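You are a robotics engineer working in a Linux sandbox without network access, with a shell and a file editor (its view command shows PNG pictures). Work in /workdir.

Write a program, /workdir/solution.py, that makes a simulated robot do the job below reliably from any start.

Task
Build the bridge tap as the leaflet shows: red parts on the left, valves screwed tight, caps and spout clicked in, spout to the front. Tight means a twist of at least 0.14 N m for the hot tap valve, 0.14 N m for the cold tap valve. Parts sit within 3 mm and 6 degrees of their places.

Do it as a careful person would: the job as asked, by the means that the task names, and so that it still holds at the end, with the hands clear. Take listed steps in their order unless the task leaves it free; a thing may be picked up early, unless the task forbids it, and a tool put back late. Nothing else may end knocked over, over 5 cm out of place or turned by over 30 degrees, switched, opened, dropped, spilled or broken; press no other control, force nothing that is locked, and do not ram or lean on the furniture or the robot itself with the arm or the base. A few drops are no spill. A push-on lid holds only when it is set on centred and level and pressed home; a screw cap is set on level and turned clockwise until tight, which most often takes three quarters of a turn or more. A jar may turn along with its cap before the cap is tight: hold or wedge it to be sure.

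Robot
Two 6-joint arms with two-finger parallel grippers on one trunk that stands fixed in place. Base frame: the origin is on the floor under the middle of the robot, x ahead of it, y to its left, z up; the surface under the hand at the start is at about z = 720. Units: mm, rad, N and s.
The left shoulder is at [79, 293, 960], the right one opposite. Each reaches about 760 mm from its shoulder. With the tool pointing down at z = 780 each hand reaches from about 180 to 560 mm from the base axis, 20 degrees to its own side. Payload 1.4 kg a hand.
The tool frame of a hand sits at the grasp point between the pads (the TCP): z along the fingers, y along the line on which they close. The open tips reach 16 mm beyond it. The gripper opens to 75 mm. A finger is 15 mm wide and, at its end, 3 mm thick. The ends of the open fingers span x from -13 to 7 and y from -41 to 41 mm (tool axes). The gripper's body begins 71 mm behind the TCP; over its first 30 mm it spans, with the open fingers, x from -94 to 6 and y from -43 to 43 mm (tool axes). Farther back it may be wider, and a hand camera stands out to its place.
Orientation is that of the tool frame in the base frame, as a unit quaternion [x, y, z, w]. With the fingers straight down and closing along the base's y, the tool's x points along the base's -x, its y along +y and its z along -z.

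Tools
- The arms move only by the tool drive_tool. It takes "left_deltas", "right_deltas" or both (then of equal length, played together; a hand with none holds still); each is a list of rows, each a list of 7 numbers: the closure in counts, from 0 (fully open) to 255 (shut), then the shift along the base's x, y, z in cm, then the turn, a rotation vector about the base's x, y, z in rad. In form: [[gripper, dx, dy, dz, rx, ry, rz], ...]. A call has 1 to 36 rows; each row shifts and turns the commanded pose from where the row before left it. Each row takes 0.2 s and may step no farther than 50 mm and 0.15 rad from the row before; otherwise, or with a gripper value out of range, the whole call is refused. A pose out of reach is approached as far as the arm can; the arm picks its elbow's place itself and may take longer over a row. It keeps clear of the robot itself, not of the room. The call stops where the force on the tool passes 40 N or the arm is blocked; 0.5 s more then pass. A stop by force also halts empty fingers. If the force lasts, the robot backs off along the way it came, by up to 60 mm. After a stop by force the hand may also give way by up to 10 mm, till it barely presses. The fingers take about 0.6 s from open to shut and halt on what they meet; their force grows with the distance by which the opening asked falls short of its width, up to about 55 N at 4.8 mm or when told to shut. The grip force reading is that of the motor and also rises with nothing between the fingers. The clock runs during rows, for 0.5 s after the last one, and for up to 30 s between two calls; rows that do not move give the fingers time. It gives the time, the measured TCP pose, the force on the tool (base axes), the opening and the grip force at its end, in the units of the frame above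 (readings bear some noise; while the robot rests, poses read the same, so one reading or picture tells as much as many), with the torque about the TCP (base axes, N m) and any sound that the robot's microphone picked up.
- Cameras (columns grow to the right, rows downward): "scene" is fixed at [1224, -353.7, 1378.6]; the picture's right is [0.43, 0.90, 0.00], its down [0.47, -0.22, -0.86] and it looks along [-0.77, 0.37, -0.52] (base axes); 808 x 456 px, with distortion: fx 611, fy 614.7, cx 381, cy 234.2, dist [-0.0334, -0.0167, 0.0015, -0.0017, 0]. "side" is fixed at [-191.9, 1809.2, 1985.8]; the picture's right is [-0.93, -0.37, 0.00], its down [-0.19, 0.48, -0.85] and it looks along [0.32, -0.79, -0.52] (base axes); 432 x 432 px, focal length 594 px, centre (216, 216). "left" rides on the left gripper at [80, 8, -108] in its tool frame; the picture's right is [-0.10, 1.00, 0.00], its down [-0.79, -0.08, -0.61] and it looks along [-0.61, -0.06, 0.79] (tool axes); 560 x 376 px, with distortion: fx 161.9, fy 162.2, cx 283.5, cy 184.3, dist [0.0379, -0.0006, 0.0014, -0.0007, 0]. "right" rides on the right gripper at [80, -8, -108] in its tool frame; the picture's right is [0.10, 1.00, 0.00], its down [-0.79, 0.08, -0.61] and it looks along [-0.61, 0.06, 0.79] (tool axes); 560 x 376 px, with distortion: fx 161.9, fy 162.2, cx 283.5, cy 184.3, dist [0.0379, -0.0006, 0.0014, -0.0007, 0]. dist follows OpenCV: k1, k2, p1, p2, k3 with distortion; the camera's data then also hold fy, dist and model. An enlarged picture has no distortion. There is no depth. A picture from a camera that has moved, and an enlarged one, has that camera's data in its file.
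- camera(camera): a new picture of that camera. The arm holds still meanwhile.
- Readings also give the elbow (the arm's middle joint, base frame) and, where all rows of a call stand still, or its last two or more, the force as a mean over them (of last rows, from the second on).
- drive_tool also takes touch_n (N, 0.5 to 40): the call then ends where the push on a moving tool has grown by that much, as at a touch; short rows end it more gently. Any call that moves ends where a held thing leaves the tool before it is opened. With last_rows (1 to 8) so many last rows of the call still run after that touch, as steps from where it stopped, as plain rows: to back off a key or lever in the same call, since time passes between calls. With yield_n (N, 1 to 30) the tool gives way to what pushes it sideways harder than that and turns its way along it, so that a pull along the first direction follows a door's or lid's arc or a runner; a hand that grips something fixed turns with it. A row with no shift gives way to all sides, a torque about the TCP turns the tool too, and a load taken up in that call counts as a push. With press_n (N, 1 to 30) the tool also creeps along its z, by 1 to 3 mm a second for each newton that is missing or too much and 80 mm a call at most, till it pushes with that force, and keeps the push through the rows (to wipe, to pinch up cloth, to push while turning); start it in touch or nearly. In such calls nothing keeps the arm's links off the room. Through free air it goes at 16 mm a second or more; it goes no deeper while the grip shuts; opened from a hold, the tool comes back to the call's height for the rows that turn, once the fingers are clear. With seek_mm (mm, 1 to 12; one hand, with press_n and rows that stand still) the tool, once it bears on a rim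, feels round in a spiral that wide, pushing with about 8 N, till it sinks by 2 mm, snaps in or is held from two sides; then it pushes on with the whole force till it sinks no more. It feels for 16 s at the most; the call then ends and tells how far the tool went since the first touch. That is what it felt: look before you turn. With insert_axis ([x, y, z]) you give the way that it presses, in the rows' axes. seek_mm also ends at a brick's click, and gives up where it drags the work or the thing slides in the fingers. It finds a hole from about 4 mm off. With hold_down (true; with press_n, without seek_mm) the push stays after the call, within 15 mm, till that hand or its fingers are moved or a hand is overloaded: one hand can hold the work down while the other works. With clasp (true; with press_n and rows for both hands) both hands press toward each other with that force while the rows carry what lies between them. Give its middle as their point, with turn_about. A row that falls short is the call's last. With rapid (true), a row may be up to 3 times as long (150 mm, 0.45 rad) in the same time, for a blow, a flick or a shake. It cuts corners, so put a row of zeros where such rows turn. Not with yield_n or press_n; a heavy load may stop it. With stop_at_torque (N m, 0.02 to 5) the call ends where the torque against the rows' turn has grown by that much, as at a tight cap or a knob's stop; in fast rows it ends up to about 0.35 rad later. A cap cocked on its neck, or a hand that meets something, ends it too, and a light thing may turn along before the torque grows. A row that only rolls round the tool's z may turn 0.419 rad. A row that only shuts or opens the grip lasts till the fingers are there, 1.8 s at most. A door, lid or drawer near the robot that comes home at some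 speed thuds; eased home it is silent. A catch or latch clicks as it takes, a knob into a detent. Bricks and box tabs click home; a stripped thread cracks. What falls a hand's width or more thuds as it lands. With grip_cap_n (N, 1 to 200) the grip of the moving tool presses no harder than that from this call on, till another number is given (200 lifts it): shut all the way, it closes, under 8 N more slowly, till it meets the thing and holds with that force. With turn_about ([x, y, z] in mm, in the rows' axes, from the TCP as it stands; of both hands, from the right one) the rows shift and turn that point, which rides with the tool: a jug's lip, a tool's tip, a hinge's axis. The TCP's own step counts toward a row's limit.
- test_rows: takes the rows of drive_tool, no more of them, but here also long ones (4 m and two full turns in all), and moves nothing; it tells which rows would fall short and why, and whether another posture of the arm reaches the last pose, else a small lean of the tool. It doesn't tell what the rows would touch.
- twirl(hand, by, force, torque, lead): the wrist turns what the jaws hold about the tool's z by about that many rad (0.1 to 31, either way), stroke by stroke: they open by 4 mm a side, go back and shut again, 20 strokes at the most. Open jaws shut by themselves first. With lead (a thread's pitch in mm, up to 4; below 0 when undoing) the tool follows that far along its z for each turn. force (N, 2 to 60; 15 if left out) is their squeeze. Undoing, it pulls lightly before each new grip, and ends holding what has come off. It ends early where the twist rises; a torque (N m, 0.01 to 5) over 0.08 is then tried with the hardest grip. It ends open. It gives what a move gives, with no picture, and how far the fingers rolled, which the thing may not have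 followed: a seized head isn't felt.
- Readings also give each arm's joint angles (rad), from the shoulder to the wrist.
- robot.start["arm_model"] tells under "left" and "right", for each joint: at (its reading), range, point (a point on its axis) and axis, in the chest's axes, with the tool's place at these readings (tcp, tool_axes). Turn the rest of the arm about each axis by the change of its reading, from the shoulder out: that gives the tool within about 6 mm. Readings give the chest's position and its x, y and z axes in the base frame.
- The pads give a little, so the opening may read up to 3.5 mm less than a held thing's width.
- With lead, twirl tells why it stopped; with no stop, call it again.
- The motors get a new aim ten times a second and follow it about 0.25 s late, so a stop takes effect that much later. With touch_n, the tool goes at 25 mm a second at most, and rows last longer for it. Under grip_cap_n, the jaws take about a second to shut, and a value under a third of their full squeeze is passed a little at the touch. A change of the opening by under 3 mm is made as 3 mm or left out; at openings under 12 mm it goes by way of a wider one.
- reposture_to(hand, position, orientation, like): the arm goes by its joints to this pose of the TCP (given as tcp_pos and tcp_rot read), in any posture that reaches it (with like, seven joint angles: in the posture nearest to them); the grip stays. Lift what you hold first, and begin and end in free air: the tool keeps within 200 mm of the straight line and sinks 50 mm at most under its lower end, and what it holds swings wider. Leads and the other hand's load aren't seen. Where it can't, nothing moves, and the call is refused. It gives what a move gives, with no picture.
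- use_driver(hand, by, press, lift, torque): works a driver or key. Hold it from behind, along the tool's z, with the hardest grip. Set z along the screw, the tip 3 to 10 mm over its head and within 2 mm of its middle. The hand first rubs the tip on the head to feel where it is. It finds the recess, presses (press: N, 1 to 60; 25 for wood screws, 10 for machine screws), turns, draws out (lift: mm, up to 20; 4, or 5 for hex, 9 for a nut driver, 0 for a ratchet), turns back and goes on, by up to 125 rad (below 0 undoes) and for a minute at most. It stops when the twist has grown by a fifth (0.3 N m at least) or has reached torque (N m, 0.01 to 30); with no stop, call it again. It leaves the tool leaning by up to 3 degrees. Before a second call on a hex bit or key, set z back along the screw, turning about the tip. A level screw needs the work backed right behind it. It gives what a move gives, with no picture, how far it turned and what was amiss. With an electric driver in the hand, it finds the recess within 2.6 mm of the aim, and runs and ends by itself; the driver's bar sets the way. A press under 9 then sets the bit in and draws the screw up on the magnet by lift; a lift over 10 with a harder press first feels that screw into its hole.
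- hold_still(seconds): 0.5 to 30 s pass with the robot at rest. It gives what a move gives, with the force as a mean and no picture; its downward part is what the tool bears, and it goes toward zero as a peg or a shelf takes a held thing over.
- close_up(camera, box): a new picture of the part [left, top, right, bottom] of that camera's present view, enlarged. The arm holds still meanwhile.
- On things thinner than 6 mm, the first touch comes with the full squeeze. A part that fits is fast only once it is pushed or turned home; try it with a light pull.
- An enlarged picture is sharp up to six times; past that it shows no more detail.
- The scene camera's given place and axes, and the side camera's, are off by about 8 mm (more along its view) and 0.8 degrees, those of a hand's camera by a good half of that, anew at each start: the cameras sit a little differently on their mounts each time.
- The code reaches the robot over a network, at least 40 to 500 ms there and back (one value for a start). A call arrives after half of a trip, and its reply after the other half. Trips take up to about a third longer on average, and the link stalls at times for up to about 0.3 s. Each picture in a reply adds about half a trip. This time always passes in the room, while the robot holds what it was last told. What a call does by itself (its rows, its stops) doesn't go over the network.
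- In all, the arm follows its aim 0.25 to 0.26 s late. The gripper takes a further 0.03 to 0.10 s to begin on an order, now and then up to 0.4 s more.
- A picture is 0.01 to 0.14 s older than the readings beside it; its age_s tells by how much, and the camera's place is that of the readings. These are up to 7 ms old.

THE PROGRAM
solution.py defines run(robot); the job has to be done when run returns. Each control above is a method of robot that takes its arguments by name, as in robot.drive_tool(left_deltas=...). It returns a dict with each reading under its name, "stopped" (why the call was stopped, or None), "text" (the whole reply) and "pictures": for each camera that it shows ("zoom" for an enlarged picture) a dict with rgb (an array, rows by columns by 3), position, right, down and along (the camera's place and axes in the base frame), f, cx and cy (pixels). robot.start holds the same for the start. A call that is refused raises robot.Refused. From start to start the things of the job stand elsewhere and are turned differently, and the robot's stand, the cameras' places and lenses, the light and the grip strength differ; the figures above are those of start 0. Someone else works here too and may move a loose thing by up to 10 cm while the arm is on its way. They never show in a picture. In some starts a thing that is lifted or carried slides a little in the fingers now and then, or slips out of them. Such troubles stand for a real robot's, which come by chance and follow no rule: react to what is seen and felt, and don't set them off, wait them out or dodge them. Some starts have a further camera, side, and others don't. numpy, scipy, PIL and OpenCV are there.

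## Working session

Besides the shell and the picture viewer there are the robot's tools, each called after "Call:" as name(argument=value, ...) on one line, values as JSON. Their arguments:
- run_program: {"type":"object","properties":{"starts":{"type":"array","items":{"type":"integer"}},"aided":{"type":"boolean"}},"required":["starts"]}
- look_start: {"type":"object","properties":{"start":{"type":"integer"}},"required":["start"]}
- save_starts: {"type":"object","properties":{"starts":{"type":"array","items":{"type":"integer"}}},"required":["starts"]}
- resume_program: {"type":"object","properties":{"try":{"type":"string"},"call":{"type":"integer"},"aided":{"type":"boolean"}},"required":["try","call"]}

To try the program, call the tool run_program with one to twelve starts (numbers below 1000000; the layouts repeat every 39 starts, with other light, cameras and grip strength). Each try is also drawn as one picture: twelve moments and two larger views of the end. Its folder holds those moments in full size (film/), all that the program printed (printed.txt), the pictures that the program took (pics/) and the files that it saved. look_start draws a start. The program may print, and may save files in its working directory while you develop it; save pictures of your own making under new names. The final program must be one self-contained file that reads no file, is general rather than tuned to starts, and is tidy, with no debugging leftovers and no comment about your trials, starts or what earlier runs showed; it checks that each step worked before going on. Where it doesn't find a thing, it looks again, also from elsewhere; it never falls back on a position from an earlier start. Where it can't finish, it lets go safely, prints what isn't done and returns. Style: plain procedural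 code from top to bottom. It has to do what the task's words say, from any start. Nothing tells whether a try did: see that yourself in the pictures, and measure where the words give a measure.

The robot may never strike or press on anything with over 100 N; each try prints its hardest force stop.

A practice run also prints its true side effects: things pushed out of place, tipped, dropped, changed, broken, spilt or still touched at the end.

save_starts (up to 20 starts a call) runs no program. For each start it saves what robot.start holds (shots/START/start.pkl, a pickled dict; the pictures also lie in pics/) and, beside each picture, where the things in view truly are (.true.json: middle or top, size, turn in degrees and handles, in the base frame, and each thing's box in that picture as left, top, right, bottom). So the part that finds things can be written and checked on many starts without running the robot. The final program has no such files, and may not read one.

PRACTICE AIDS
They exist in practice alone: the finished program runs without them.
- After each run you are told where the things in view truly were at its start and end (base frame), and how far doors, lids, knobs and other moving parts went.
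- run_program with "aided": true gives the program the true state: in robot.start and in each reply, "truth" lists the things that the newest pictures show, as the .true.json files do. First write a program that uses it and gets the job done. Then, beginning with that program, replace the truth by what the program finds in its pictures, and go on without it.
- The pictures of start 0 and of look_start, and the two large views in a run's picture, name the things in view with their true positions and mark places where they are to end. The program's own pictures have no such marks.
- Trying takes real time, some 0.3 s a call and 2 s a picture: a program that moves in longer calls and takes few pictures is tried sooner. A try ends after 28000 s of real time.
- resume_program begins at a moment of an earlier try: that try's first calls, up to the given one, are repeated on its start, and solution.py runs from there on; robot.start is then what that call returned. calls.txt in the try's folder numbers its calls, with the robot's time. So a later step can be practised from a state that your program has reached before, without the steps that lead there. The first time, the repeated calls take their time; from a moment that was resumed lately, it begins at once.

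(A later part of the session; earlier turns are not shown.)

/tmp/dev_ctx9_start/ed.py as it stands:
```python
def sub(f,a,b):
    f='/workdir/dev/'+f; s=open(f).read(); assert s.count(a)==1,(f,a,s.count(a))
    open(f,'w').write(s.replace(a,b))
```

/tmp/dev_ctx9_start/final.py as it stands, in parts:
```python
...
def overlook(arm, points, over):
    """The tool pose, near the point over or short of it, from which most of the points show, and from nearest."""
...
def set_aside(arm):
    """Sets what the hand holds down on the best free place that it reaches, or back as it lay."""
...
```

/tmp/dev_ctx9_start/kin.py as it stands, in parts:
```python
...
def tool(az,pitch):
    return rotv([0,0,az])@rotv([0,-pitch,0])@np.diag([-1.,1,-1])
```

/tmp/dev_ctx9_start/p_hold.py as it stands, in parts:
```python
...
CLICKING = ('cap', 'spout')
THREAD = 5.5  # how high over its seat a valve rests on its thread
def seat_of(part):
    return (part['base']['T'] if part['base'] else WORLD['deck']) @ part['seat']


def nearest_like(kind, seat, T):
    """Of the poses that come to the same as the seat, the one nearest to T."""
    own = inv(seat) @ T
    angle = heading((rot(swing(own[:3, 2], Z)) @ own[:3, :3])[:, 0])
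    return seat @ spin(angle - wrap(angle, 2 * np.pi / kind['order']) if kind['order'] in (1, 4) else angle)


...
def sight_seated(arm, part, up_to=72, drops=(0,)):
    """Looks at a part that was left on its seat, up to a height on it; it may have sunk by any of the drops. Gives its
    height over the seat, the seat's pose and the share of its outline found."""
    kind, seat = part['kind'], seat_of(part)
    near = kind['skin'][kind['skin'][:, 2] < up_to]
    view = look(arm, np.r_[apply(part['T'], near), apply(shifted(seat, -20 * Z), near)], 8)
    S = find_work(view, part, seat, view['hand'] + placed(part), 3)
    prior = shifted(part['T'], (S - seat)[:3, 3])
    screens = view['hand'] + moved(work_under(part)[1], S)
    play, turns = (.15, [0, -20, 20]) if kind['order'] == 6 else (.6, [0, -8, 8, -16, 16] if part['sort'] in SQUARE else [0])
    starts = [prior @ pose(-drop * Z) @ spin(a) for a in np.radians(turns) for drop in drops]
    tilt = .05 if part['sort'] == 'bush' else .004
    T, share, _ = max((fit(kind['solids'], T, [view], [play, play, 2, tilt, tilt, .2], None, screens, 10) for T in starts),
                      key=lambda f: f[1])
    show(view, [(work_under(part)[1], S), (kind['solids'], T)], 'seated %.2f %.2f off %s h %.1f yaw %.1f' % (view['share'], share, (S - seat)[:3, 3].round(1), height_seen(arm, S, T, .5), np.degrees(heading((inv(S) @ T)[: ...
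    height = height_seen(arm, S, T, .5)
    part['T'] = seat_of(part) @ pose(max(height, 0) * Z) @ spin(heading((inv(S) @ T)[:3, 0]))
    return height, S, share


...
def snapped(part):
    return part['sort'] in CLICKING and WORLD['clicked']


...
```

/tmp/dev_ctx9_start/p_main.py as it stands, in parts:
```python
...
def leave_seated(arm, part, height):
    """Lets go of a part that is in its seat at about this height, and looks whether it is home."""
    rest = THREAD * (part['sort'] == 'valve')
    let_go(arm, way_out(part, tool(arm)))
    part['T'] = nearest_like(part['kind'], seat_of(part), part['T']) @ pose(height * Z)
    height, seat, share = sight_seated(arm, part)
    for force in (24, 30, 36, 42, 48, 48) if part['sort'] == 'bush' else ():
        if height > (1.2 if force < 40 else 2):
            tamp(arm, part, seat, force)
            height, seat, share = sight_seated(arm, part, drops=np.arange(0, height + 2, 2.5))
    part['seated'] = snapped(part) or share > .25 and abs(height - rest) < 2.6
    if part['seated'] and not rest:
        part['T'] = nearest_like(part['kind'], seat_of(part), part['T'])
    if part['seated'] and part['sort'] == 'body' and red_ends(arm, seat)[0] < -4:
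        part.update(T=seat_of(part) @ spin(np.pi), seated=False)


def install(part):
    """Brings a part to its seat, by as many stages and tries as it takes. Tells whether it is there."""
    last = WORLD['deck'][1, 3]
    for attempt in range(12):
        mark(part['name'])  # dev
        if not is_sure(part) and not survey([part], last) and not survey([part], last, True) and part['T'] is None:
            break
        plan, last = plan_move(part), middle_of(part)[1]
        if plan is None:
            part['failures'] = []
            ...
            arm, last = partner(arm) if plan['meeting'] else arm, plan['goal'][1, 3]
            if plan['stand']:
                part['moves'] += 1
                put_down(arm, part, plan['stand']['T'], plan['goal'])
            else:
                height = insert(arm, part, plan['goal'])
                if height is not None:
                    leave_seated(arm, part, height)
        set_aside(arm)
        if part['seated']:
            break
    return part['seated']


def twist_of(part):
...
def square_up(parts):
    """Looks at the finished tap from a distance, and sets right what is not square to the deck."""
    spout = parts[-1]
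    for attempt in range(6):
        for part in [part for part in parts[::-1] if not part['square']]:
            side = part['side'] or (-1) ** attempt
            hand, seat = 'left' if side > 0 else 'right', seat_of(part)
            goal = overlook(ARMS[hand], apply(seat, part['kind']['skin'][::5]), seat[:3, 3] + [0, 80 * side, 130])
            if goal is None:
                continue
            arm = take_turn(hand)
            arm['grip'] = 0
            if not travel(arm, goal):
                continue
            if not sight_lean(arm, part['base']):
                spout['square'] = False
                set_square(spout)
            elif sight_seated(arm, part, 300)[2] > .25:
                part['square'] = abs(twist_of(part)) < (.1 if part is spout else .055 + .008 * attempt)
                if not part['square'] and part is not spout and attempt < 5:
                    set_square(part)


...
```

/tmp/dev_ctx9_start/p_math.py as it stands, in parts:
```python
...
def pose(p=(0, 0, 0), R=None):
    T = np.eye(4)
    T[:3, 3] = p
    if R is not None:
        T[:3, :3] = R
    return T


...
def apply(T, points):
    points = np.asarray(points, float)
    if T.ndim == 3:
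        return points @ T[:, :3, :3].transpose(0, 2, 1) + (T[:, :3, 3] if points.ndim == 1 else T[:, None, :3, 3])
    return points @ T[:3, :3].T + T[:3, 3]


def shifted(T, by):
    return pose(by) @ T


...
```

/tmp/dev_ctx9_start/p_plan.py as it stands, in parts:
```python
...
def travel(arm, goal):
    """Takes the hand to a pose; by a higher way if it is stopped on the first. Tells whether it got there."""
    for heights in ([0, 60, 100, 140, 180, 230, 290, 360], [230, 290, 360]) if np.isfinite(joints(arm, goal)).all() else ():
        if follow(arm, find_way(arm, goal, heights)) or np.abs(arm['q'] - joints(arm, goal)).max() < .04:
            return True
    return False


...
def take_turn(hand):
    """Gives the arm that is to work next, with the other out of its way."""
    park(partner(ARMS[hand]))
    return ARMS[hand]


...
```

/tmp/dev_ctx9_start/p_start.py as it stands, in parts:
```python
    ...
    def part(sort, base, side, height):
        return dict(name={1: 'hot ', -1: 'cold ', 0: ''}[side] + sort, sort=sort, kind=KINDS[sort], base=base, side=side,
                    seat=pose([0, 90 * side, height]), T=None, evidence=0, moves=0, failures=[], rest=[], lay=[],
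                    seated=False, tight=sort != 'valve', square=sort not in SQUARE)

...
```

```bash
cd /workdir; cat dev/p_plan.py; cat dev/p_start.py
```

```text
from p_see import *

# ---------------------------------------------------------------- room for the hand

SAFE_LOW = LOWEST + [.1, .1, .58, .1, .12, .12]
SAFE_HIGH = HIGHEST - [.1, .1, .1, .08, .12, .12]
FRAME = [box(-60, 183, -470, 470, 775, 922, False), box(-60, 162, -450, 450, 792, 903, False)]  # with and without leeway
FRAME += [box(0, 135, y - 70, y + 70, 885, 1030, False) for y in (-300, 300)]
CLEATS = box(-64, 64, -150, 150, BOARD - 10, BOARD + 8, False)
BENCH = [box(-900, 900, -1200, 1200, TABLE - 60, TABLE, False), box(-185, 145, -400, 400, TABLE - 20, BOARD, False),
         hull([(x + (z + 48) * .2, y, z) for x in (175, 400) for y in (-700, 700) for z in (-48, 260)], False)]
RISE = 50  # how far the hand stands off before and after a grip
WIDE, NARROW = 17, 9  # by how much the fingers open beyond a part's width


def placed(part):
    return moved(part['kind']['solids'], part['T'])


def things(*but):
    """What stands on the bench and the deck, but for the given parts and those that are held."""
    solids, but = moved(DECK[1:], WORLD['deck']), but + tuple(arm['part'] for arm in ARMS.values())
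    for part in WORLD['parts']:
        if part['T'] is not None:
            solids = solids + part['rest'] + ([] if any(part is other for other in but) else placed(part))
    return solids


def deck_block():
    return moved([DECK[0], CLEATS], WORLD['deck'])


def surroundings(*but):
    """All that a hand must keep off."""
    return FRAME + moved(BENCH, WORLD['deck']) + deck_block() + things(*but)


def partner(arm):
    return ARMS['left' if arm['hand'] == 'right' else 'right']


def hand_solids(arm):
    return moved(make_gripper(arm['gap']), tool(arm), False)


def feelers(gap):
    return FEELERS[:, :3] + np.outer(FEELERS[:, 3] * gap, Y)


def room(poses, gaps, solids):
    """For tool poses: how much more room than needed the finger tips have, and the rest of the hand."""
    spare = np.empty((len(poses), len(FEELERS)))
    for k in range(0, len(poses), 150):
        T = poses[k:k + 150]
        points = apply(T, FEELERS[:, :3]) + (FEELERS[:, 3] * gaps[k:k + 150, None])[..., None] * T[:, None, :3, 1]
        spare[k:k + 150] = distance(solids, points, 52) - FEELERS[:, 4]
    tips = FEELERS[:, 2] > -5
    return spare[:, tips].min(1), spare[:, ~tips].min(1)


def wrist_room(arm, poses, solids):
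    """For tool poses: how much more room than needed the motor has that juts from the wrist."""
    roll = np.nan_to_num(joints(arm, poses)[:, 5:])
    jut = poses[:, :3, 0] * np.cos(roll) + poses[:, :3, 1] * np.sin(roll)
    return distance(solids, apply(poses, LINKS[5]) - 55 * jut, 70) - 44


def comfort(q):
    """How well the arm likes these joints: minus infinity near a limit or out of reach."""
    margin = np.minimum(q - SAFE_LOW, SAFE_HIGH - q)
    score = -8 * np.maximum(0, .25 - margin).sum(-1) - 3 * q[..., 4] ** 2 - .5 * q[..., 5] ** 2
    score -= 25 * np.maximum(0, -.72 - q[..., 2])
    return np.where((margin > 0).all(-1), score, -np.inf)


def opening(width, leeway=WIDE):
    return np.minimum(width + leeway, 75)


def way_off(T):
    """The way in which an open hand at pose (or poses) T leaves a part: upward, but in the plane of the fingers."""
    way = Z - T[..., :3, 1] * T[..., 2:3, 1]
    return way / (np.linalg.norm(way, axis=-1, keepdims=True) + 1e-9)


def backed(T, by):
    T = T.copy()
    T[..., :3, 3] += by * way_off(T)
    return T


def blindness(arm, poses, aims, solids):
    """For tool poses: by how much the camera's line of sight to an aim falls short of passing the solids by 10 mm."""
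    eyes = apply(poses, arm['lens'][:3, 3])
    lines = eyes[:, None] + np.linspace(.05, .72, 12)[:, None] * (aims - eyes)[:, None]
    return 10 - np.maximum(0, distance(solids, lines, 10).min(1))


def rate_holds(part, T, rise, solids, allowed=True, give=0):
    """Rates each way of holding a part at pose T (0 at best), for a hand that also goes straight up from there by
    rise and may lack give (mm) of the room it wants. Gives the scores and the tool's poses, each by hand and hold.
    Without solids, only the reach counts."""
    kind = part['kind']
    poses = (T @ kind['turns'])[None] @ kind['holds'][:, None]
    lever = np.cross(apply(T, kind['centre']) - poses[..., :3, 3] - poses[..., :3, :3] @ PAD, Z)
    strain = kind['weight'] * (np.abs((lever * poses[..., :3, 1]).sum(-1)) / 40 + .5 * np.hypot(*poses[..., :2, 2].T).T)
    for failed in part['failures']:
        strain += 25 * np.maximum(0, (poses * failed)[..., :3, :3].sum((-1, -2)) - 2.7)
    allowed = np.broadcast_to(allowed, (2, len(poses)))
    own = moved(kind['solids'], T)
    checks = [(0, NARROW, solids, np.inf), (0, WIDE + 3, own, np.inf), (.3 * rise, NARROW, solids, np.inf),
              (.3 * rise, WIDE + 3, own, np.inf), (rise, WIDE, solids + own, np.inf), (0, WIDE + 3, solids, 7)]
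    scores = np.full((2,) + poses.shape[:2], -np.inf)
    for arm, score, some in zip(ARMS.values(), scores, allowed):
        stations = poses[some], shifted(poses[some], rise * Z), backed(poses[some], rise)
        score[some] = np.min([comfort(joints(arm, S)) for S in stations], axis=0) - strain[some]
        spare = np.full(score.shape, 10.)
        for height, leeway, others, cost in checks if solids else ():
            k = np.nonzero(score > -30)
            if len(k[0]):
                tips, rest = room(backed(poses[k], height), opening(kind['widths'][k[0]], leeway), others)
                rest = np.minimum(rest, wrist_room(arm, backed(poses[k], height), others))
                spare[k] = np.minimum(spare[k], rest)
                lack = np.maximum(0, -np.minimum(tips, rest))
                score[k] -= np.where(lack > give, cost, 2 * lack)
        k = np.nonzero(score > -30)
        if solids and len(k[0]):
            score[k] -= .5 * blindness(arm, backed(poses[k], .8 * rise), apply(poses[k], PAD), solids)
        score[:] = np.where(score > -30, score + 6 * np.sqrt(np.maximum(spare, 0) / 10) - 6, -np.inf)
    return scores.max(2), poses[np.arange(len(poses)), scores.argmax(2)]


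# ---------------------------------------------------------------- moves

JOINT_STEP = np.array([.075, .075, .09, .13, .14, .16])


def glide(arm, goal, pace=14, learn=True):
    """Takes the tool along a straight line, by pace (mm) a row on average."""
    start = tool(arm)
    length = np.linalg.norm((goal - start)[:3, 3]) + 200 * np.linalg.norm(rotvec(goal[:3, :3] @ start[:3, :3].T))
    path = joints(arm, np.array([between(start, goal, t) for t in eased(int(length / pace) + 2)]))
    return follow(arm, path, learn)


def steer(arm, goal, within=(1.2, 1.5, .025, .025), point=PAD, along=Z, tries=8):
    """Corrects the tool till a point of it is within bounds (sideways, height, tilt, turn), by as few joints as will
    do, the wrist first. Sideways is measured across the direction along."""
    weigh = np.diag(1 / np.array(within)[[0, 0, 1, 2, 2, 3]])
    weigh[:2, 2] = -along[:2] / along[2] / within[0]
    for attempt in range(tries + 1):
        T = tool(arm)
        miss = weigh @ np.r_[apply(goal, point) - apply(T, point), rotvec(goal[:3, :3] @ T[:3, :3].T)]
        if np.abs(np.r_[np.hypot(*miss[:2]), miss[2:]]).max() < 1 or attempt == tries:
            log('steer', attempt, miss)  # dev
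            return attempt < tries
        J = weigh @ rates(arm, point)
        for used in ([3, 4, 5], [0, 3, 4, 5], [1, 3, 4, 5], [0, 1, 3, 4, 5], [0, 1, 2, 3, 4, 5]):
            step = np.zeros(6)
            step[used] = np.linalg.solve(J[:, used].T @ J[:, used] + 100 * np.eye(len(used)), J[:, used].T @ miss)
            if np.abs(miss - J @ step).max() < .6:
                break
        step *= min(1, .06 / np.abs(step).max())
        follow(arm, [arm['q'] + step * t for t in eased(1 + int(np.abs(step).max() / .02))])


def rates(arm, point):
    """How a point of the tool, and its turn, change with each joint."""
    T = tool(arm)
    steps = [tool(arm, arm['q'] + step) for step in np.eye(6) * 1e-4]
    return np.array([np.r_[apply(S, point) - apply(T, point), rotvec(S[:3, :3] @ T[:3, :3].T)] for S in steps]).T * 1e4


def raised(arm, T, height):
    """Joints for a pose lifted to a height, clear of the frame and drawn toward the arm as far as its reach asks."""
    points = apply(T, feelers(arm['gap']))
    T = shifted(T, X * (205 - points[points[:, 2] < 920, 0].min(initial=205)))
    inward = unit((arm['hub'] - T[:3, 3]) * [1, 1, 0])
    lift = max(0, height - T[2, 3])
    for share, pull in [(1, d) for d in range(0, 121, 15)] + [(.6, 0), (.6, 30), (.3, 0), (.3, 15)]:
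        q = joints(arm, shifted(T, share * lift * Z + pull * inward))
        if ((q > LOWEST + [.05, .05, .45, .05, .05, .05]) & (q < HIGHEST - .05)).all():
            return q
    return joints(arm, T)


def route(stations, haste):
    """Rows of joints that run through these stations without a halt, slowly at both ends."""
    stations = np.array(stations)
    marks = np.r_[0, np.cumsum((np.abs(np.diff(stations, axis=0)) / JOINT_STEP).max(1) / haste + 1e-6)]
    at = eased(int(marks[-1] * 1.15) + 3) * marks[-1]
    return np.array([np.interp(at, marks, column) for column in stations.T]).T


def find_way(arm, goal, heights):
    """Rows of joints to a pose, by the first of these heights over the deck that keeps the hand and what it holds
    well clear of everything. If none does, the hand first backs away, or comes in from farther back."""
    start, end = tool(arm), joints(arm, goal)
    solids = surroundings() + hand_solids(partner(arm))
    points, needs = feelers(arm['gap']), FEELERS[:, 4]
    if arm['part']:
        carried = apply(arm['held'], arm['part']['kind']['skin'])
        points, needs = np.r_[points, carried], np.r_[needs, np.ones(len(carried))]
    best = None
    for come, leave, height in itertools.product((0, 60), (0, 50, 100), WORLD['deck'][2, 3] + np.array(heights)):
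        A, B = start @ pose(-leave * Z), goal @ pose(-come * Z)
        stations = np.array([arm['q'], joints(arm, A), raised(arm, A, height), raised(arm, B, height), joints(arm, B), end])
        if come + leave and not ((stations > LOWEST) & (stations < HIGHEST)).all():
            continue
        path = route(stations, .7 if arm['part'] else 1)
        poses = np.array([tool(arm, q) for pair in zip((np.r_[[arm['q']], path[:-1]] + path) / 2, path) for q in pair])
        spare = np.minimum((distance(solids, apply(poses, points), 65) - needs).min(1), wrist_room(arm, poses, solids))
        away = [np.linalg.norm((poses - T)[:, :2, 3], axis=1) for T in (start, goal)]
        wanted = np.minimum(22, np.minimum(min(spare[0], 22) - 2 + away[0] * .4, min(spare[-1], 22) - 2 + away[1] * .4))
        if best is None or (spare - wanted).min() > best[0] + 1:
            best = (spare - wanted).min(), path
        if best[0] >= -(come + leave > 0):
            break
    log('travel', arm['hand'], goal[:3, 3], 'rows', len(best[1]), 'spare', best[0])  # dev
    return best[1]


def travel(arm, goal):
    """Takes the hand to a pose; by a higher way if it is stopped on the first. Tells whether it got there."""
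    for heights in ([0, 60, 100, 140, 180, 230, 290, 360], [230, 290, 360]) if np.isfinite(joints(arm, goal)).all() else ():
        if follow(arm, find_way(arm, goal, heights)) or np.abs(arm['q'] - joints(arm, goal)).max() < .04:
            return True
    return False


def park(arm):
    side = np.sign(arm['hub'][1])
    goal = tool_pose([270, side * 470, WORLD['deck'][2, 3] + 220], side * .65, .25)
    if np.linalg.norm((tool(arm) - goal)[:3, 3]) > 40:
        travel(arm, goal)


def take_turn(hand):
    """Gives the arm that is to work next, with the other out of its way."""
    park(partner(ARMS[hand]))
    return ARMS[hand]


def counts(gap):
    return int(np.clip(255 * (1 - gap / 75), 0, 255))


def set_gap(arm, gap):
    """Opens the fingers to a gap; 0 shuts them with all their force."""
    arm['grip'] = counts(gap)
    send(arm, [at_rest(arm, arm['q'])] * 2)
from p_stage import *

# ---------------------------------------------------------------- the first looks

DECK_CORNERS = np.array([(x, y, z) for x in (-55, 55) for y in (-140, 140) for z in (-30, 20)])


def list_parts():
    """The parts in the leaflet's order, each with its seat on the deck or on the body."""
    def part(sort, base, side, height):
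        return dict(name={1: 'hot ', -1: 'cold ', 0: ''}[side] + sort, sort=sort, kind=KINDS[sort], base=base, side=side,
                    seat=pose([0, 90 * side, height]), T=None, evidence=0, moves=0, failures=[], rest=[], lay=[],
                    seated=False, tight=sort != 'valve', square=sort not in SQUARE)

    body = part('body', None, 0, 12)
    parts = [part('flange', None, 1, 0), part('flange', None, -1, 0), body]
    for sort, height in (('valve', 70), ('shroud', 70), ('handle', 94), ('cap', 111)):
        parts += [part(sort, body, 1, height), part(sort, body, -1, height)]
    return parts + [part('bush', body, 0, 52), part('spout', body, 0, 63.5)]


def find_deck():
    """Looks for the deck from one place after another."""
    for hand, y, pitch in (('left', 60, .45), ('left', 170, .55), ('right', -60, .45), ('right', -170, .55)):
        arm = take_turn(hand)
        travel(arm, tool_pose([350, y, 1000], -y / 600, pitch))
        view = look(arm, np.array([(x, y, 720 - TABLE) for x in (470, 760) for y in (-280, 300)]), 0)
        T, share = fit_deck(view, [turned(pose([x, y, 720 - TABLE]), view['T'][:3, 2] * twist, view['T'][:3, 3])
                                   for x in (530, 610, 690) for y in range(-160, 161, 80)
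                                   for twist in (-.07, -.025, .025, .07)], 45)
        show(view, [(DECK, T)] if share else [], 'first %.2f' % share)  # dev
        if share > .48:
            WORLD['deck'] = pose(T[:3, 3], rot(Z * heading(T[:3, 0])))
            arm['sightings'][tuple(view['q'])] = inv(view['T']) @ T
            calibrate()
            return True
    return False


def deck_viewpoints(arm, count):
    """Tool poses, as unlike in their joints as can be, from which the whole deck shows under the fingers."""
    D, side = WORLD['deck'], np.sign(arm['hub'][1])
    corners = apply(D, DECK_CORNERS[1::2] * [1, 1, 0])
    found = []
    for x, y, z, turn, pitch, roll in itertools.product((-230, -150, -70, 0), (-40, 60, 150, 240), (150, 220),
                                                        (-.4, 0, .4), (0, .35, .7), (-.35, .35)):
        p = apply(D, [x, side * y, z])
        T = tool_pose(p, (heading(D[:3, 3] - p + 100 * X) + heading(p - arm['hub'])) / 2 + turn, pitch) @ spin(roll)
        q, uv = joints(arm, T), pixels(arm, T @ arm['lens'], corners) / arm['size']
        if comfort(q) > -4 and (uv > .05).all() and (uv < [.95, .5]).all() and np.ptp(uv[:, 0]) > .2:
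            found.append((q * [3, 2, 2, 1.5, 1, 1], T))
    if not found:
        return []
    spots = np.array([q for q, _ in found])
    chosen = [np.linalg.norm(spots - spots.mean(0), axis=1).argmin()]
    while len(chosen) < count:
        chosen.append(np.linalg.norm(spots[:, None] - spots[chosen], axis=2).min(1).argmax())
    for k in range(1, count):
        chosen[k:] = sorted(chosen[k:], key=lambda i: np.linalg.norm(spots[i] - spots[chosen[k - 1]]))
    return [found[k][1] for k in chosen]


def learn_arm(arm):
    """Calibrates an arm and its camera on the deck. Tells whether enough pictures agree."""
    views = []
    for count in (7, 11):
        for goal in deck_viewpoints(arm, count):
            travel(arm, goal)
            radius = 25 if len(arm['sightings']) > 2 else 45
            views.append(look(arm, apply(WORLD['deck'], DECK_CORNERS), radius))
            sight_deck(arm, views[-1], radius)
            calibrate()
        for view in views:
            sight_deck(arm, view, 12)
        calibrate()
        for q, seen in list(arm['sightings'].items()):
            miss = apply(camera_pose(arm, np.array(q), arm['errors']) @ seen, DECK_CORNERS) - apply(WORLD['deck'], DECK_CORNERS)
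            log('miss', np.abs(miss).max())  # dev
            if np.abs(miss).max() > 6:
                del arm['sightings'][q]
        calibrate()
        if len(arm['sightings']) > 5:
            return True
    return False
```

```bash
cd /workdir/dev; cat > /tmp/e1.py <<'E'
from ed import sub
sub('p_hold.py', "apply(shifted(seat, -20 * Z), near)], 8)", "apply(shifted(seat, -32 * Z), near)], 8)")
sub('p_main.py', """    part['seated'] = snapped(part) or share > .25 and abs(height - rest) < 2.6
""", """    part['seated'] = snapped(part) or share > .25 and -4 < height - rest < 2.6
""")
sub('p_main.py', '''def install(part):
''', '''def face_seat(part, side):
    """Brings the hand of that side to where it overlooks a part's seat. Gives its arm if it got there."""
    hand, seat = 'left' if side > 0 else 'right', seat_of(part)
    goal = overlook(ARMS[hand], apply(seat, part['kind']['skin'][::5]), seat[:3, 3] + [0, 80 * side, 130])
    if goal is not None:
        arm = take_turn(hand)
        arm['grip'] = 0
        return arm if travel(arm, goal) else None


def look_again(part):
    """Looks from a distance whether a part that was left or lost over its seat has come to rest in it."""
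    entry, known = part['kind']['entry'], part['T']
    part['T'] = seat_of(part) @ pose(entry * Z)
    arm = face_seat(part, part['side'] or 1)
    height, _, share = sight_seated(arm, part, drops=np.arange(0, entry + 2, 2.5)) if arm else (0, None, 0)
    if share < .38:
        part['T'] = known
    elif part['sort'] not in CLICKING and -4 < height - THREAD * (part['sort'] == 'valve') < 2:
        part['seated'] = True
        if part['sort'] != 'valve':
            part['T'] = nearest_like(part['kind'], seat_of(part), part['T'])


def install(part):
''')
sub('p_main.py', """        set_aside(arm)
        if part['seated']:
            break
""", """        set_aside(arm)
        if not part['seated'] and part['sort'] in LIES and np.linalg.norm((tool(arm) - seat_of(part))[:2, 3]) < 45:
            look_again(part)
        if part['seated']:
            break
""")
sub('p_main.py', """            side = part['side'] or (-1) ** attempt
            hand, seat = 'left' if side > 0 else 'right', seat_of(part)
            goal = overlook(ARMS[hand], apply(seat, part['kind']['skin'][::5]), seat[:3, 3] + [0, 80 * side, 130])
            if goal is None:
                continue
            arm = take_turn(hand)
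            arm['grip'] = 0
            if not travel(arm, goal):
                continue
""", """            arm = face_seat(part, part['side'] or (-1) ** attempt)
            if arm is None:
                continue
""")
E
python3 /tmp/e1.py 2>&1 || (cp /tmp/e1.py ./_e.py; python3 _e.py; rm _e.py); grep -n "look_again" p_main.py; cat hooks.py | head -80; cat ../res.sh
```

```text
37:def look_again(part):
78:            look_again(part)
import numpy as np, os, pickle, cv2, time
S=dict(calls=0,n=0,file=None,t=0,quiet=False)
np.set_printoptions(precision=2,suppress=True,linewidth=200)
def log(*a):
    if S['quiet']: return
    s='[%d %.0f] '%(S['calls'],S['t'])+' '.join(('%.2f'%x if isinstance(x,(float,np.floating)) else str(x)) for x in a)
    if S['file']: S['file'].write(s+'\n');S['file'].flush()
    else: print(s)
def show(view,items,label):
    S['n']+=1;log('#%d'%S['n'],label)
    if not S['file']: return
    import dbg
    os.makedirs('v',exist_ok=True)
    im=np.ascontiguousarray(dbg.draw(view,items,view.get('hand',()) if 'fingers' not in label else (),gap=7)[::-1,::-1])
    for c,w in(((0,0,0),3),((255,255,255),1)): cv2.putText(im,'%d %s'%(S['n'],label),(3,14),0,.45,c,w)
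    cv2.imwrite('v/%03d.jpg'%S['n'],im[:,:,::-1],[1,88])
    keep={k:v for k,v in view.items() if k in('T','f','c','q','tool','gap')};keep['call']=S['calls']
    pickle.dump((dict(keep,png=cv2.imencode('.png',view['rgb'].astype(np.uint8))[1]),[T for _,T in items],label),open('v/%03d.pkl'%S['n'],'wb'))
def trace(arm,before,goal,side,aim,learn,rows):
    if S['file']:
        with open('trace.pkl','ab') as f: pickle.dump(dict(call=S['calls'],hand=arm['hand'],before=before,goal=goal,side=side,aim=aim,learn=learn,rows=rows,q=arm['q'],load=arm['load'],part=arm.get('part') and arm['part']['name'],slack=arm['slack'],force=arm['force']),f)
def mark(tag):
    import p_arm,p_parts
    log('MARK',tag,'cpu %.0f'%time.process_time())
    if not S['file']: return
    os.makedirs('m',exist_ok=True)
    W={k:v for k,v in p_arm.WORLD.items() if k not in('robot','reply','views')}
    class P(pickle.Pickler):
        def persistent_id(s,o):
            for k,v in p_parts.KINDS.items():
                if o is v: return k
    with open('m/%04d.pkl'%S['calls'],'wb') as f: P(f).dump((W,p_arm.ARMS,S['n'],tag))
def restore(path,robot=None):
    import p_arm,p_parts
    class U(pickle.Unpickler):
        def persistent_load(s,k): return p_parts.KINDS[k]
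    W,A,S['n'],tag=U(open(path,'rb')).load()
    [(p.setdefault('rest',[]),p.setdefault('lay',[])) for p in W['parts']]
    p_arm.WORLD.update(W,robot=robot);p_arm.ARMS.update(A);[a.update(aim0=a['aim']) for a in A.values()];S['calls']=int(os.path.basename(path)[:4])
SEEN={}
def watch(truth):
    import p_arm
    held=[a['part']['sort'] for a in p_arm.ARMS.values() if a.get('part')]
    out=[]
    for t in (truth['things'] if isinstance(truth,dict) else truth):
        if 'centre' not in t: continue
        n=t['name'];p=np.array(list(t['centre'])+[t.get('tilt',0)],float)
        if any(h in n for h in held): continue
        twin=any(w in n for w in('flange','shroud','handle'))
        old=SEEN.setdefault(n,[])
        d=[np.abs(p-o).max() for o in old]
        if d and min(d)>1.5: out.append('%s %s y%.0f'%(n,p.round(1),t.get('yaw',0)))
        if not d or min(d)>1.5: SEEN[n]=old+[p] if twin else [p]
    if out: log('TRUTH',*out)
class Proxy:
    def __init__(s,robot): s.r=robot;s.start=robot.start;s.Refused=robot.Refused;S['file']=open('log.txt','w');S['truth']=robot.start.get('truth')
    def __getattr__(s,k):
        f=getattr(s.r,k)
        def call(**o):
            r=f(**o);S['calls']+=1;S['t']=r.get('time_s',S['t'])
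            if 'truth' in r and r['truth']: S['truth']=r['truth'];watch(r['truth'])
            extra=[l for l in r['text'].split('\n') if 'reach' in l or not l.startswith(('left','right','chest','time','stops so far'))]
            if k!='close_up' and (extra or r.get('stopped')): log('REPLY',extra,[r[h+x] for h in('left','right') for x in('_contact_force','_torque')] if r.get('stopped') else '',[x for x in r if 'sound' in x])
            return r
        return call
#!/bin/bash
# res.sh RUN_START CALL [python statements]  -> writes solution.py that resumes from a mark
cat > /workdir/solution.py <<X
import sys; sys.path.insert(0,'/workdir/dev')
import hooks
from p_main import *
def P(name): return [p for p in WORLD['parts'] if p['name']==name][0]
def run(robot):
    robot=hooks.Proxy(robot)
    hooks.restore('/workdir/runs/$1/m/$(printf %04d $2).pkl',robot)
    take_readings(robot.start)
    ${3:-assemble()}
    for arm in ARMS.values():
        set_aside(arm);park(arm)
    print([(p['name'],k) for p in WORLD['parts'] for k in('seated','tight','square') if not p.get(k,1)])
X
```

```bash
cd /workdir; for s in 50 22 28 33 34 38 37 26 31 8 24; do echo "== $s"; awk '/MARK spout/{f=1} f' runs/041_start$s/log.txt | grep "PLAN\|roll\|press\|heard\|MARK lined\|seated\|TRUTH\|stopped" | sed -e 's/^\[[0-9 ]*\] //' -e 's/#[0-9]* roll \([0-9.]*\) by \([-0-9.]*\) yaw \([-0-9.]*\).*/y\3(\2)/' -e 's/MARK lined spout.*/LINED/' -e 's/press [0-9.]* \([0-9]*\).*/p\1/' -e 's/.*heard.*/SNAP/' | cut -c1-90 | tr '\n' ' '; echo; grep -i "spout" runs/041_start$s/*.txt | grep -v log.txt | tail -2 | cut -c1-250; done; ls runs/041_start8
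```

```text
== 50
PLAN spout -42.16 left  [231.59 492.84 728.19] 178 [0, 882] -1.79 -inf 0 0 TRUTH swan neck spout [613. 386. 760.  90.] y90 TRUTH swan neck spout [253. 377. 733.  92.] y150 PLAN spout -22.45 left  None 178 [0, 67] -6.98 -15.46 0 0 y-0.5(-1.6) y0.3(0.1) y-2.0(-2.5) y-0.8(0.1) y-1.4(-0.7) y0.4(1.1) y0.1(0.2) y-0.2(-0.3) y1.0(1.1) LINED y1.3(0.3) y-1.8(-1.5) p10 y-1.3(0.5) p16 SNAP TRUTH spout bush [560. 110. 850.   0.] y-45 swan neck spout [499. 111. 949.   2.] y-89 SNAP TRUTH swan neck spout [501. 109. 951.   0.] y-88 SNAP #237 seated 0.37 0.49 off [ 0.8 -0.2 -1.2] h 0.2 yaw -15.9 #239 seated 0.46 0.56 off [ 2.9  0.5 -2.5] h -0.2 yaw 1.9 #241 seated 0.66 0.50 off [1.6 0.4 0.4] h -0.4 yaw 90.8 #243 seated 0.56 0.54 off [ 1.9  0.2 -1.4] h 0.2 yaw -0.8 
== 22
PLAN spout -18.41 left  None 134 [0, 116] -11.21 -7.20 0 0 TRUTH swan neck spout [613. 337. 761.  91.] y94 y0.4(0.7) y-0.1(0.4) y0.3(-0.0) y-0.2(0.0) LINED y-0.3(-0.0) p3 y0.5(-0.1) y-0.1(-0.6) p10 y-0.3(0.0) p16 y-0.5(-0.0) p22 SNAP TRUTH swan neck spout [502.  62. 951.   1.] y-92 #225 seated 0.35 0.52 off [-1.1  1.3 -1.4] h 0.2 yaw 7.7 #227 seated 0.44 0.58 off [ 0.6 -1.4  0.7] h -0.5 yaw -1.8 #229 seated 0.62 0.52 off [ 1.3 -0.9 -0.9] h -0.5 yaw 89.8 #231 seated 0.63 0.50 off [ 1.  -0.2  0.2] h 0.1 yaw -15.5 TRUTH swan neck spout [500.  62. 950.   0.] y-92 #235 seated 0.65 0.51 off [0.5 0.3 0.1] h -0.0 yaw -3.2 
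== 28
PLAN spout -20.76 left  None 195 [0, 116] -14.93 -5.83 0 0 y1.0(1.0) y-0.4(0.0) LINED y-0.6(-0.1) p3 y-1.2(-0.3) p5 y-1.3(-0.2) y-1.3(-0.1) p10 y-1.5(-0.1) p16 y-2.1(-0.6) p22 y-2.8(-0.7) p28 TRUTH bridge body [558. -40. 819.   2.] y-90 valve shroud [557.  50. 862.   2.] y-102 cros SNAP TRUTH spout bush [558. -40. 850.   2.] y173 swan neck spout [495. -36. 948.   2.] y-93 TRUTH bridge body [560. -40. 819.   0.] y-90 spout bush [560. -40. 849.   0.] y173 hot tap #225 seated 0.33 0.60 off [ 0.4  1.  -2.7] h 0.1 yaw 8.3 #227 seated 0.44 0.50 off [ 0.4 -0.4 -0.6] h -1.3 yaw -3.1 #229 seated 0.53 0.48 off [ 1.4 -1.4 -0.2] h 0.1 yaw 89.8 #231 seated 0.52 0.43 off [-0.2 -1.5 -0.5] h 0.2 yaw 90.3 
== 33
PLAN spout -18.30 left  None 168 [0, 116] -11.33 -6.97 0 0 PLAN spout -18.78 left  None 168 [0, 116] -11.81 -6.97 0 0 PLAN spout -26.28 left  None 168 [0, 116] -19.31 -6.97 0 0 PLAN spout -33.78 left  None 168 [0, 116] -26.81 -6.97 0 0 PLAN spout -49.50 left  [563.65 454.3  746.76] 168 [0, 882] -1.79 -inf 0 0 TRUTH swan neck spout [465. 387. 753.  90.] y148 TRUTH swan neck spout [465. 387. 750.  91.] y51 PLAN spout -42.29 left  [262.82 352.88 728.76] 168 [0, 810] -1.56 -inf 0 0 TRUTH swan neck spout [468. 384. 751.  92.] y74 TRUTH swan neck spout [266. 233. 734.  92.] y135 TRUTH swan neck spout [266. 234. 732.  91.] y111 PLAN spout -25.30 left  None 168 [0, 67] -11.44 -13.86 0 0 y0.8(0.1) y-0.1(-0.1) y-0.0(-0.2) y-0.3(0.0) LINED y-0.3(0.0) p3 y-0.1(0.1) y-0.2(-0.1) p10 y-0.3(0.2) p16 y-0.5(0.0) p22 SNAP TRUTH swan neck spout [503.  60. 951.   1.] y-89 #246 seated 0.41 0.54 off [ 1.4  2.4 -1.1] h 0.1 yaw -8.3 #248 seated 0.47 0.60 off [ 1.9  0.2 -0.4] h -0.8 yaw 1.0 #250 seated 0.61 0.45 off [ 1.  -1.   0.3] h -0.4 yaw 89.1 #252 seated 0.60 0.51 off [ 2.5 -0.1 -0.3] h -0.4 yaw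 89.8 
== 34
PLAN spout -17.39 left  None 172 [0, 116] -11.19 -6.20 0 0 y0.9(0.7) y-0.9(-0.2) y-0.5(0.1) y-0.6(-0.1) y-0.5(0.0) LINED y-0.4(0.1) y-0.5(-0.2) p10 y-0.7(0.2) p16 y-1.3(-0.3) p22 y-1.8(-0.1) p28 TRUTH bridge body [560.  10. 819.   2.] y-90 cross handle [559.  99. 882.   2.] y-91 valve SNAP TRUTH swan neck spout [497.  13. 949.   1.] y-93 TRUTH bridge body [561.  10. 819.   0.] y-90 hot tap valve [561. 100. 864.   0.] y-60 hot  #235 seated 0.39 0.63 off [ 2.7  1.2 -1.7] h 0.0 yaw 8.1 #237 seated 0.48 0.56 off [ 2.  -0.6 -0.7] h -0.9 yaw -2.5 #239 seated 0.52 0.51 off [ 1.6 -1.1  1.3] h 0.0 yaw 90.1 #241 seated 0.54 0.49 off [ 2.3 -0.6 -0.1] h 0.1 yaw 89.9 
== 38
PLAN spout -19.93 left  None 195 [0, 140] -10.98 -8.96 0 0 TRUTH swan neck spout [613. 188. 760.  90.] y162 PLAN spout -18.79 left  None 195 [0, 116] -13.51 -5.27 0 0 y1.3(1.1) y-0.3(-0.2) y-0.7(0.0) LINED y-0.6(0.0) y-0.5(-0.2) p10 y-0.6(-0.1) p16 y-0.7(-0.1) p22 SNAP TRUTH swan neck spout [502. -88. 950.   0.] y-92 #234 seated 0.40 0.55 off [ 0.8  3.1 -3.8] h 0.1 yaw 16.2 #236 seated 0.45 0.50 off [2.  0.9 0.2] h -0.6 yaw -1.9 #238 seated 0.67 0.48 off [ 0.4 -1.9 -0.4] h -0.5 yaw 89.2 #240 seated 0.59 0.48 off [ 2.2 -0.  -2. ] h 0.1 yaw 90.5 
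== 37
PLAN spout -47.01 left  [261.59 288.12 735.54] 226 [0, 930] -7.05 -inf 0 0 TRUTH swan neck spout [311. 177. 734.  92.] y100 TRUTH swan neck spout [312. 178. 732.  91.] y126 PLAN spout -19.39 left  None 226 [0, 91] -3.39 -16.00 0 0 y0.5(-0.7) y-0.3(-0.0) y0.9(0.0) y-0.5(-0.7) y0.3(0.2) LINED y0.8(0.5) p3 y1.1(0.4) y1.3(0.0) p10 y1.1(0.1) p16 y0.5(-0.3) p22 TRUTH hot index cap [608.   0. 898.   1.] y-62 cold index cap [ 607. -180.  898.    1.] y2 SNAP TRUTH spout bush [608. -90. 850.   2.] y133 swan neck spout [547. -90. 949.   2.] y-89 TRUTH spout bush [610. -90. 850.   0.] y133 hot index cap [610.   0. 897.   0.] y-62 cold  #289 seated 0.29 0.49 off [-0.4  0.4 -3. ] h 0.0 yaw 16.3 #291 seated 0.38 0.48 off [ 0.6 -1.5 -0.2] h -0.8 yaw 1.2 #293 seated 0.57 0.40 off [-0.7 -0.4 -0.8] h 0.2 yaw 89.6 #295 seated 0.52 0.49 off [ 0.6 -1.  -0.4] h 0.3 yaw 90.2 
== 26
PLAN spout -48.16 left  [428.58 364.88 733.76] 336 [0, 954] -3.88 -inf 0 0 TRUTH swan neck spout [710. 284. 760.  91.] y90 TRUTH swan neck spout [382. 263. 732.  91.] y103 PLAN spout -22.97 left  None 336 [0, 91] -4.32 -18.65 0 0 y0.5(-1.2) y0.5(1.1) y0.1(0.0) y-0.0(-0.0) y0.0(-0.1) LINED y-0.5(-0.4) p3 y0.5(0.3) y0.3(-0.1) p10 y-0.4(-0.0) p16 y-0.7(0.0) p22 SNAP TRUTH spout bush [661.  10. 850.   0.] y-136 swan neck spout [601.  11. 950.   1.] y-90 #267 seated 0.37 0.52 off [ 1.   3.7 -1.8] h -2.5 yaw -0.1 #269 seated 0.48 0.45 off [ 3.5  1.2 -0.2] h -0.1 yaw -0.2 #271 seated 0.48 0.50 off [ 2.1 -1.3  1.1] h -0.3 yaw 90.6 #273 seated 0.56 0.51 off [ 1.4  0.9 -1.4] h -0.3 yaw 90.2 
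== 31
PLAN spout -40.74 left  [503.58 354.21 752.02] 197 [0, 906] -2.31 -inf 0 0 TRUTH swan neck spout [613. 235. 760.  90.] y90 TRUTH swan neck spout [442. 252. 752.  91.] y143 TRUTH swan neck spout [442. 252. 750.  91.] y82 PLAN spout -31.06 left  None 197 [0, 306] -4.02 -27.04 0 0 y1.5(1.1) y-0.7(-0.4) y-1.2(-0.4) y-1.1(0.3) y-1.1(0.1) y-0.8(-0.2) y-1.2(0.1) y-1.1(0.1) y-1.2(-0.1) LINED y-1.4(-0.2) y-2.0(-1.6) p10 y-2.3(-0.0) p16 y-2.7(-0.1) p22 SNAP TRUTH swan neck spout [501. -40. 950.   0.] y-90 #248 seated 0.38 0.59 off [ 0.7  1.6 -2.6] h -0.2 yaw -7.8 #250 seated 0.45 0.58 off [ 1.7 -0.9 -1.8] h -1.0 yaw 0.3 #252 seated 0.54 0.47 off [1.2 1.2 0.3] h 0.1 yaw 89.2 #254 seated 0.56 0.50 off [ 1.5 -1.4 -2.8] h -0.3 yaw 90.2 
== 8
PLAN spout -17.19 left  None 167 [0, 116] -11.19 -6.00 0 0 y1.9(1.3) y-1.4(-0.6) y-0.8(0.1) y-0.9(0.2) LINED y-0.8(0.1) p3 y-0.1(0.0) y-1.3(-1.0) p10 y-1.8(-0.3) p16 TRUTH cross handle [561. -80. 882.   0.] y179 TRUTH hot tap valve [562. 100. 864.   0.] y-76 y-2.3(-0.0) p22 TRUTH valve shroud [561. -79. 862.   0.] y84 SNAP TRUTH swan neck spout [503.  14. 951.   1.] y-93 #307 seated 0.37 0.60 off [ 1.4  1.  -0.8] h 0.1 yaw 0.4 #309 seated 0.47 0.58 off [1.6 0.2 0.1] h -1.4 yaw -3.0 #311 seated 0.51 0.46 off [ 1.7  0.6 -1.2] h -0.0 yaw 89.9 #313 seated 0.58 0.59 off [3.2 1.  0.2] h 0.3 yaw 89.8 
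== 24
PLAN spout -18.24 left  None 163 [0, 116] -11.20 -7.04 0 0 y1.2(1.4) y0.3(0.2) y0.4(0.1) LINED y0.2(-0.1) y0.7(0.4) p10 y0.9(0.1) p16 y0.8(0.1) p22 SNAP TRUTH swan neck spout [502.  62. 950.   0.] y-92 #238 seated 0.37 0.53 off [ 1.4  2.5 -0. ] h -0.1 yaw -16.2 #240 seated 0.42 0.54 off [ 3.5 -1.5 -0.5] h -1.3 yaw -1.4 #242 seated 0.51 0.52 off [ 1.  -0.4 -2. ] h -0.2 yaw 89.6 #244 seated 0.61 0.43 off [ 4.1 -0.4 -1.1] h -0.3 yaw 0.2 
calls.txt
film
film.png
log.txt
m
pics
printed.txt
solution.py
trace.pkl
v
```

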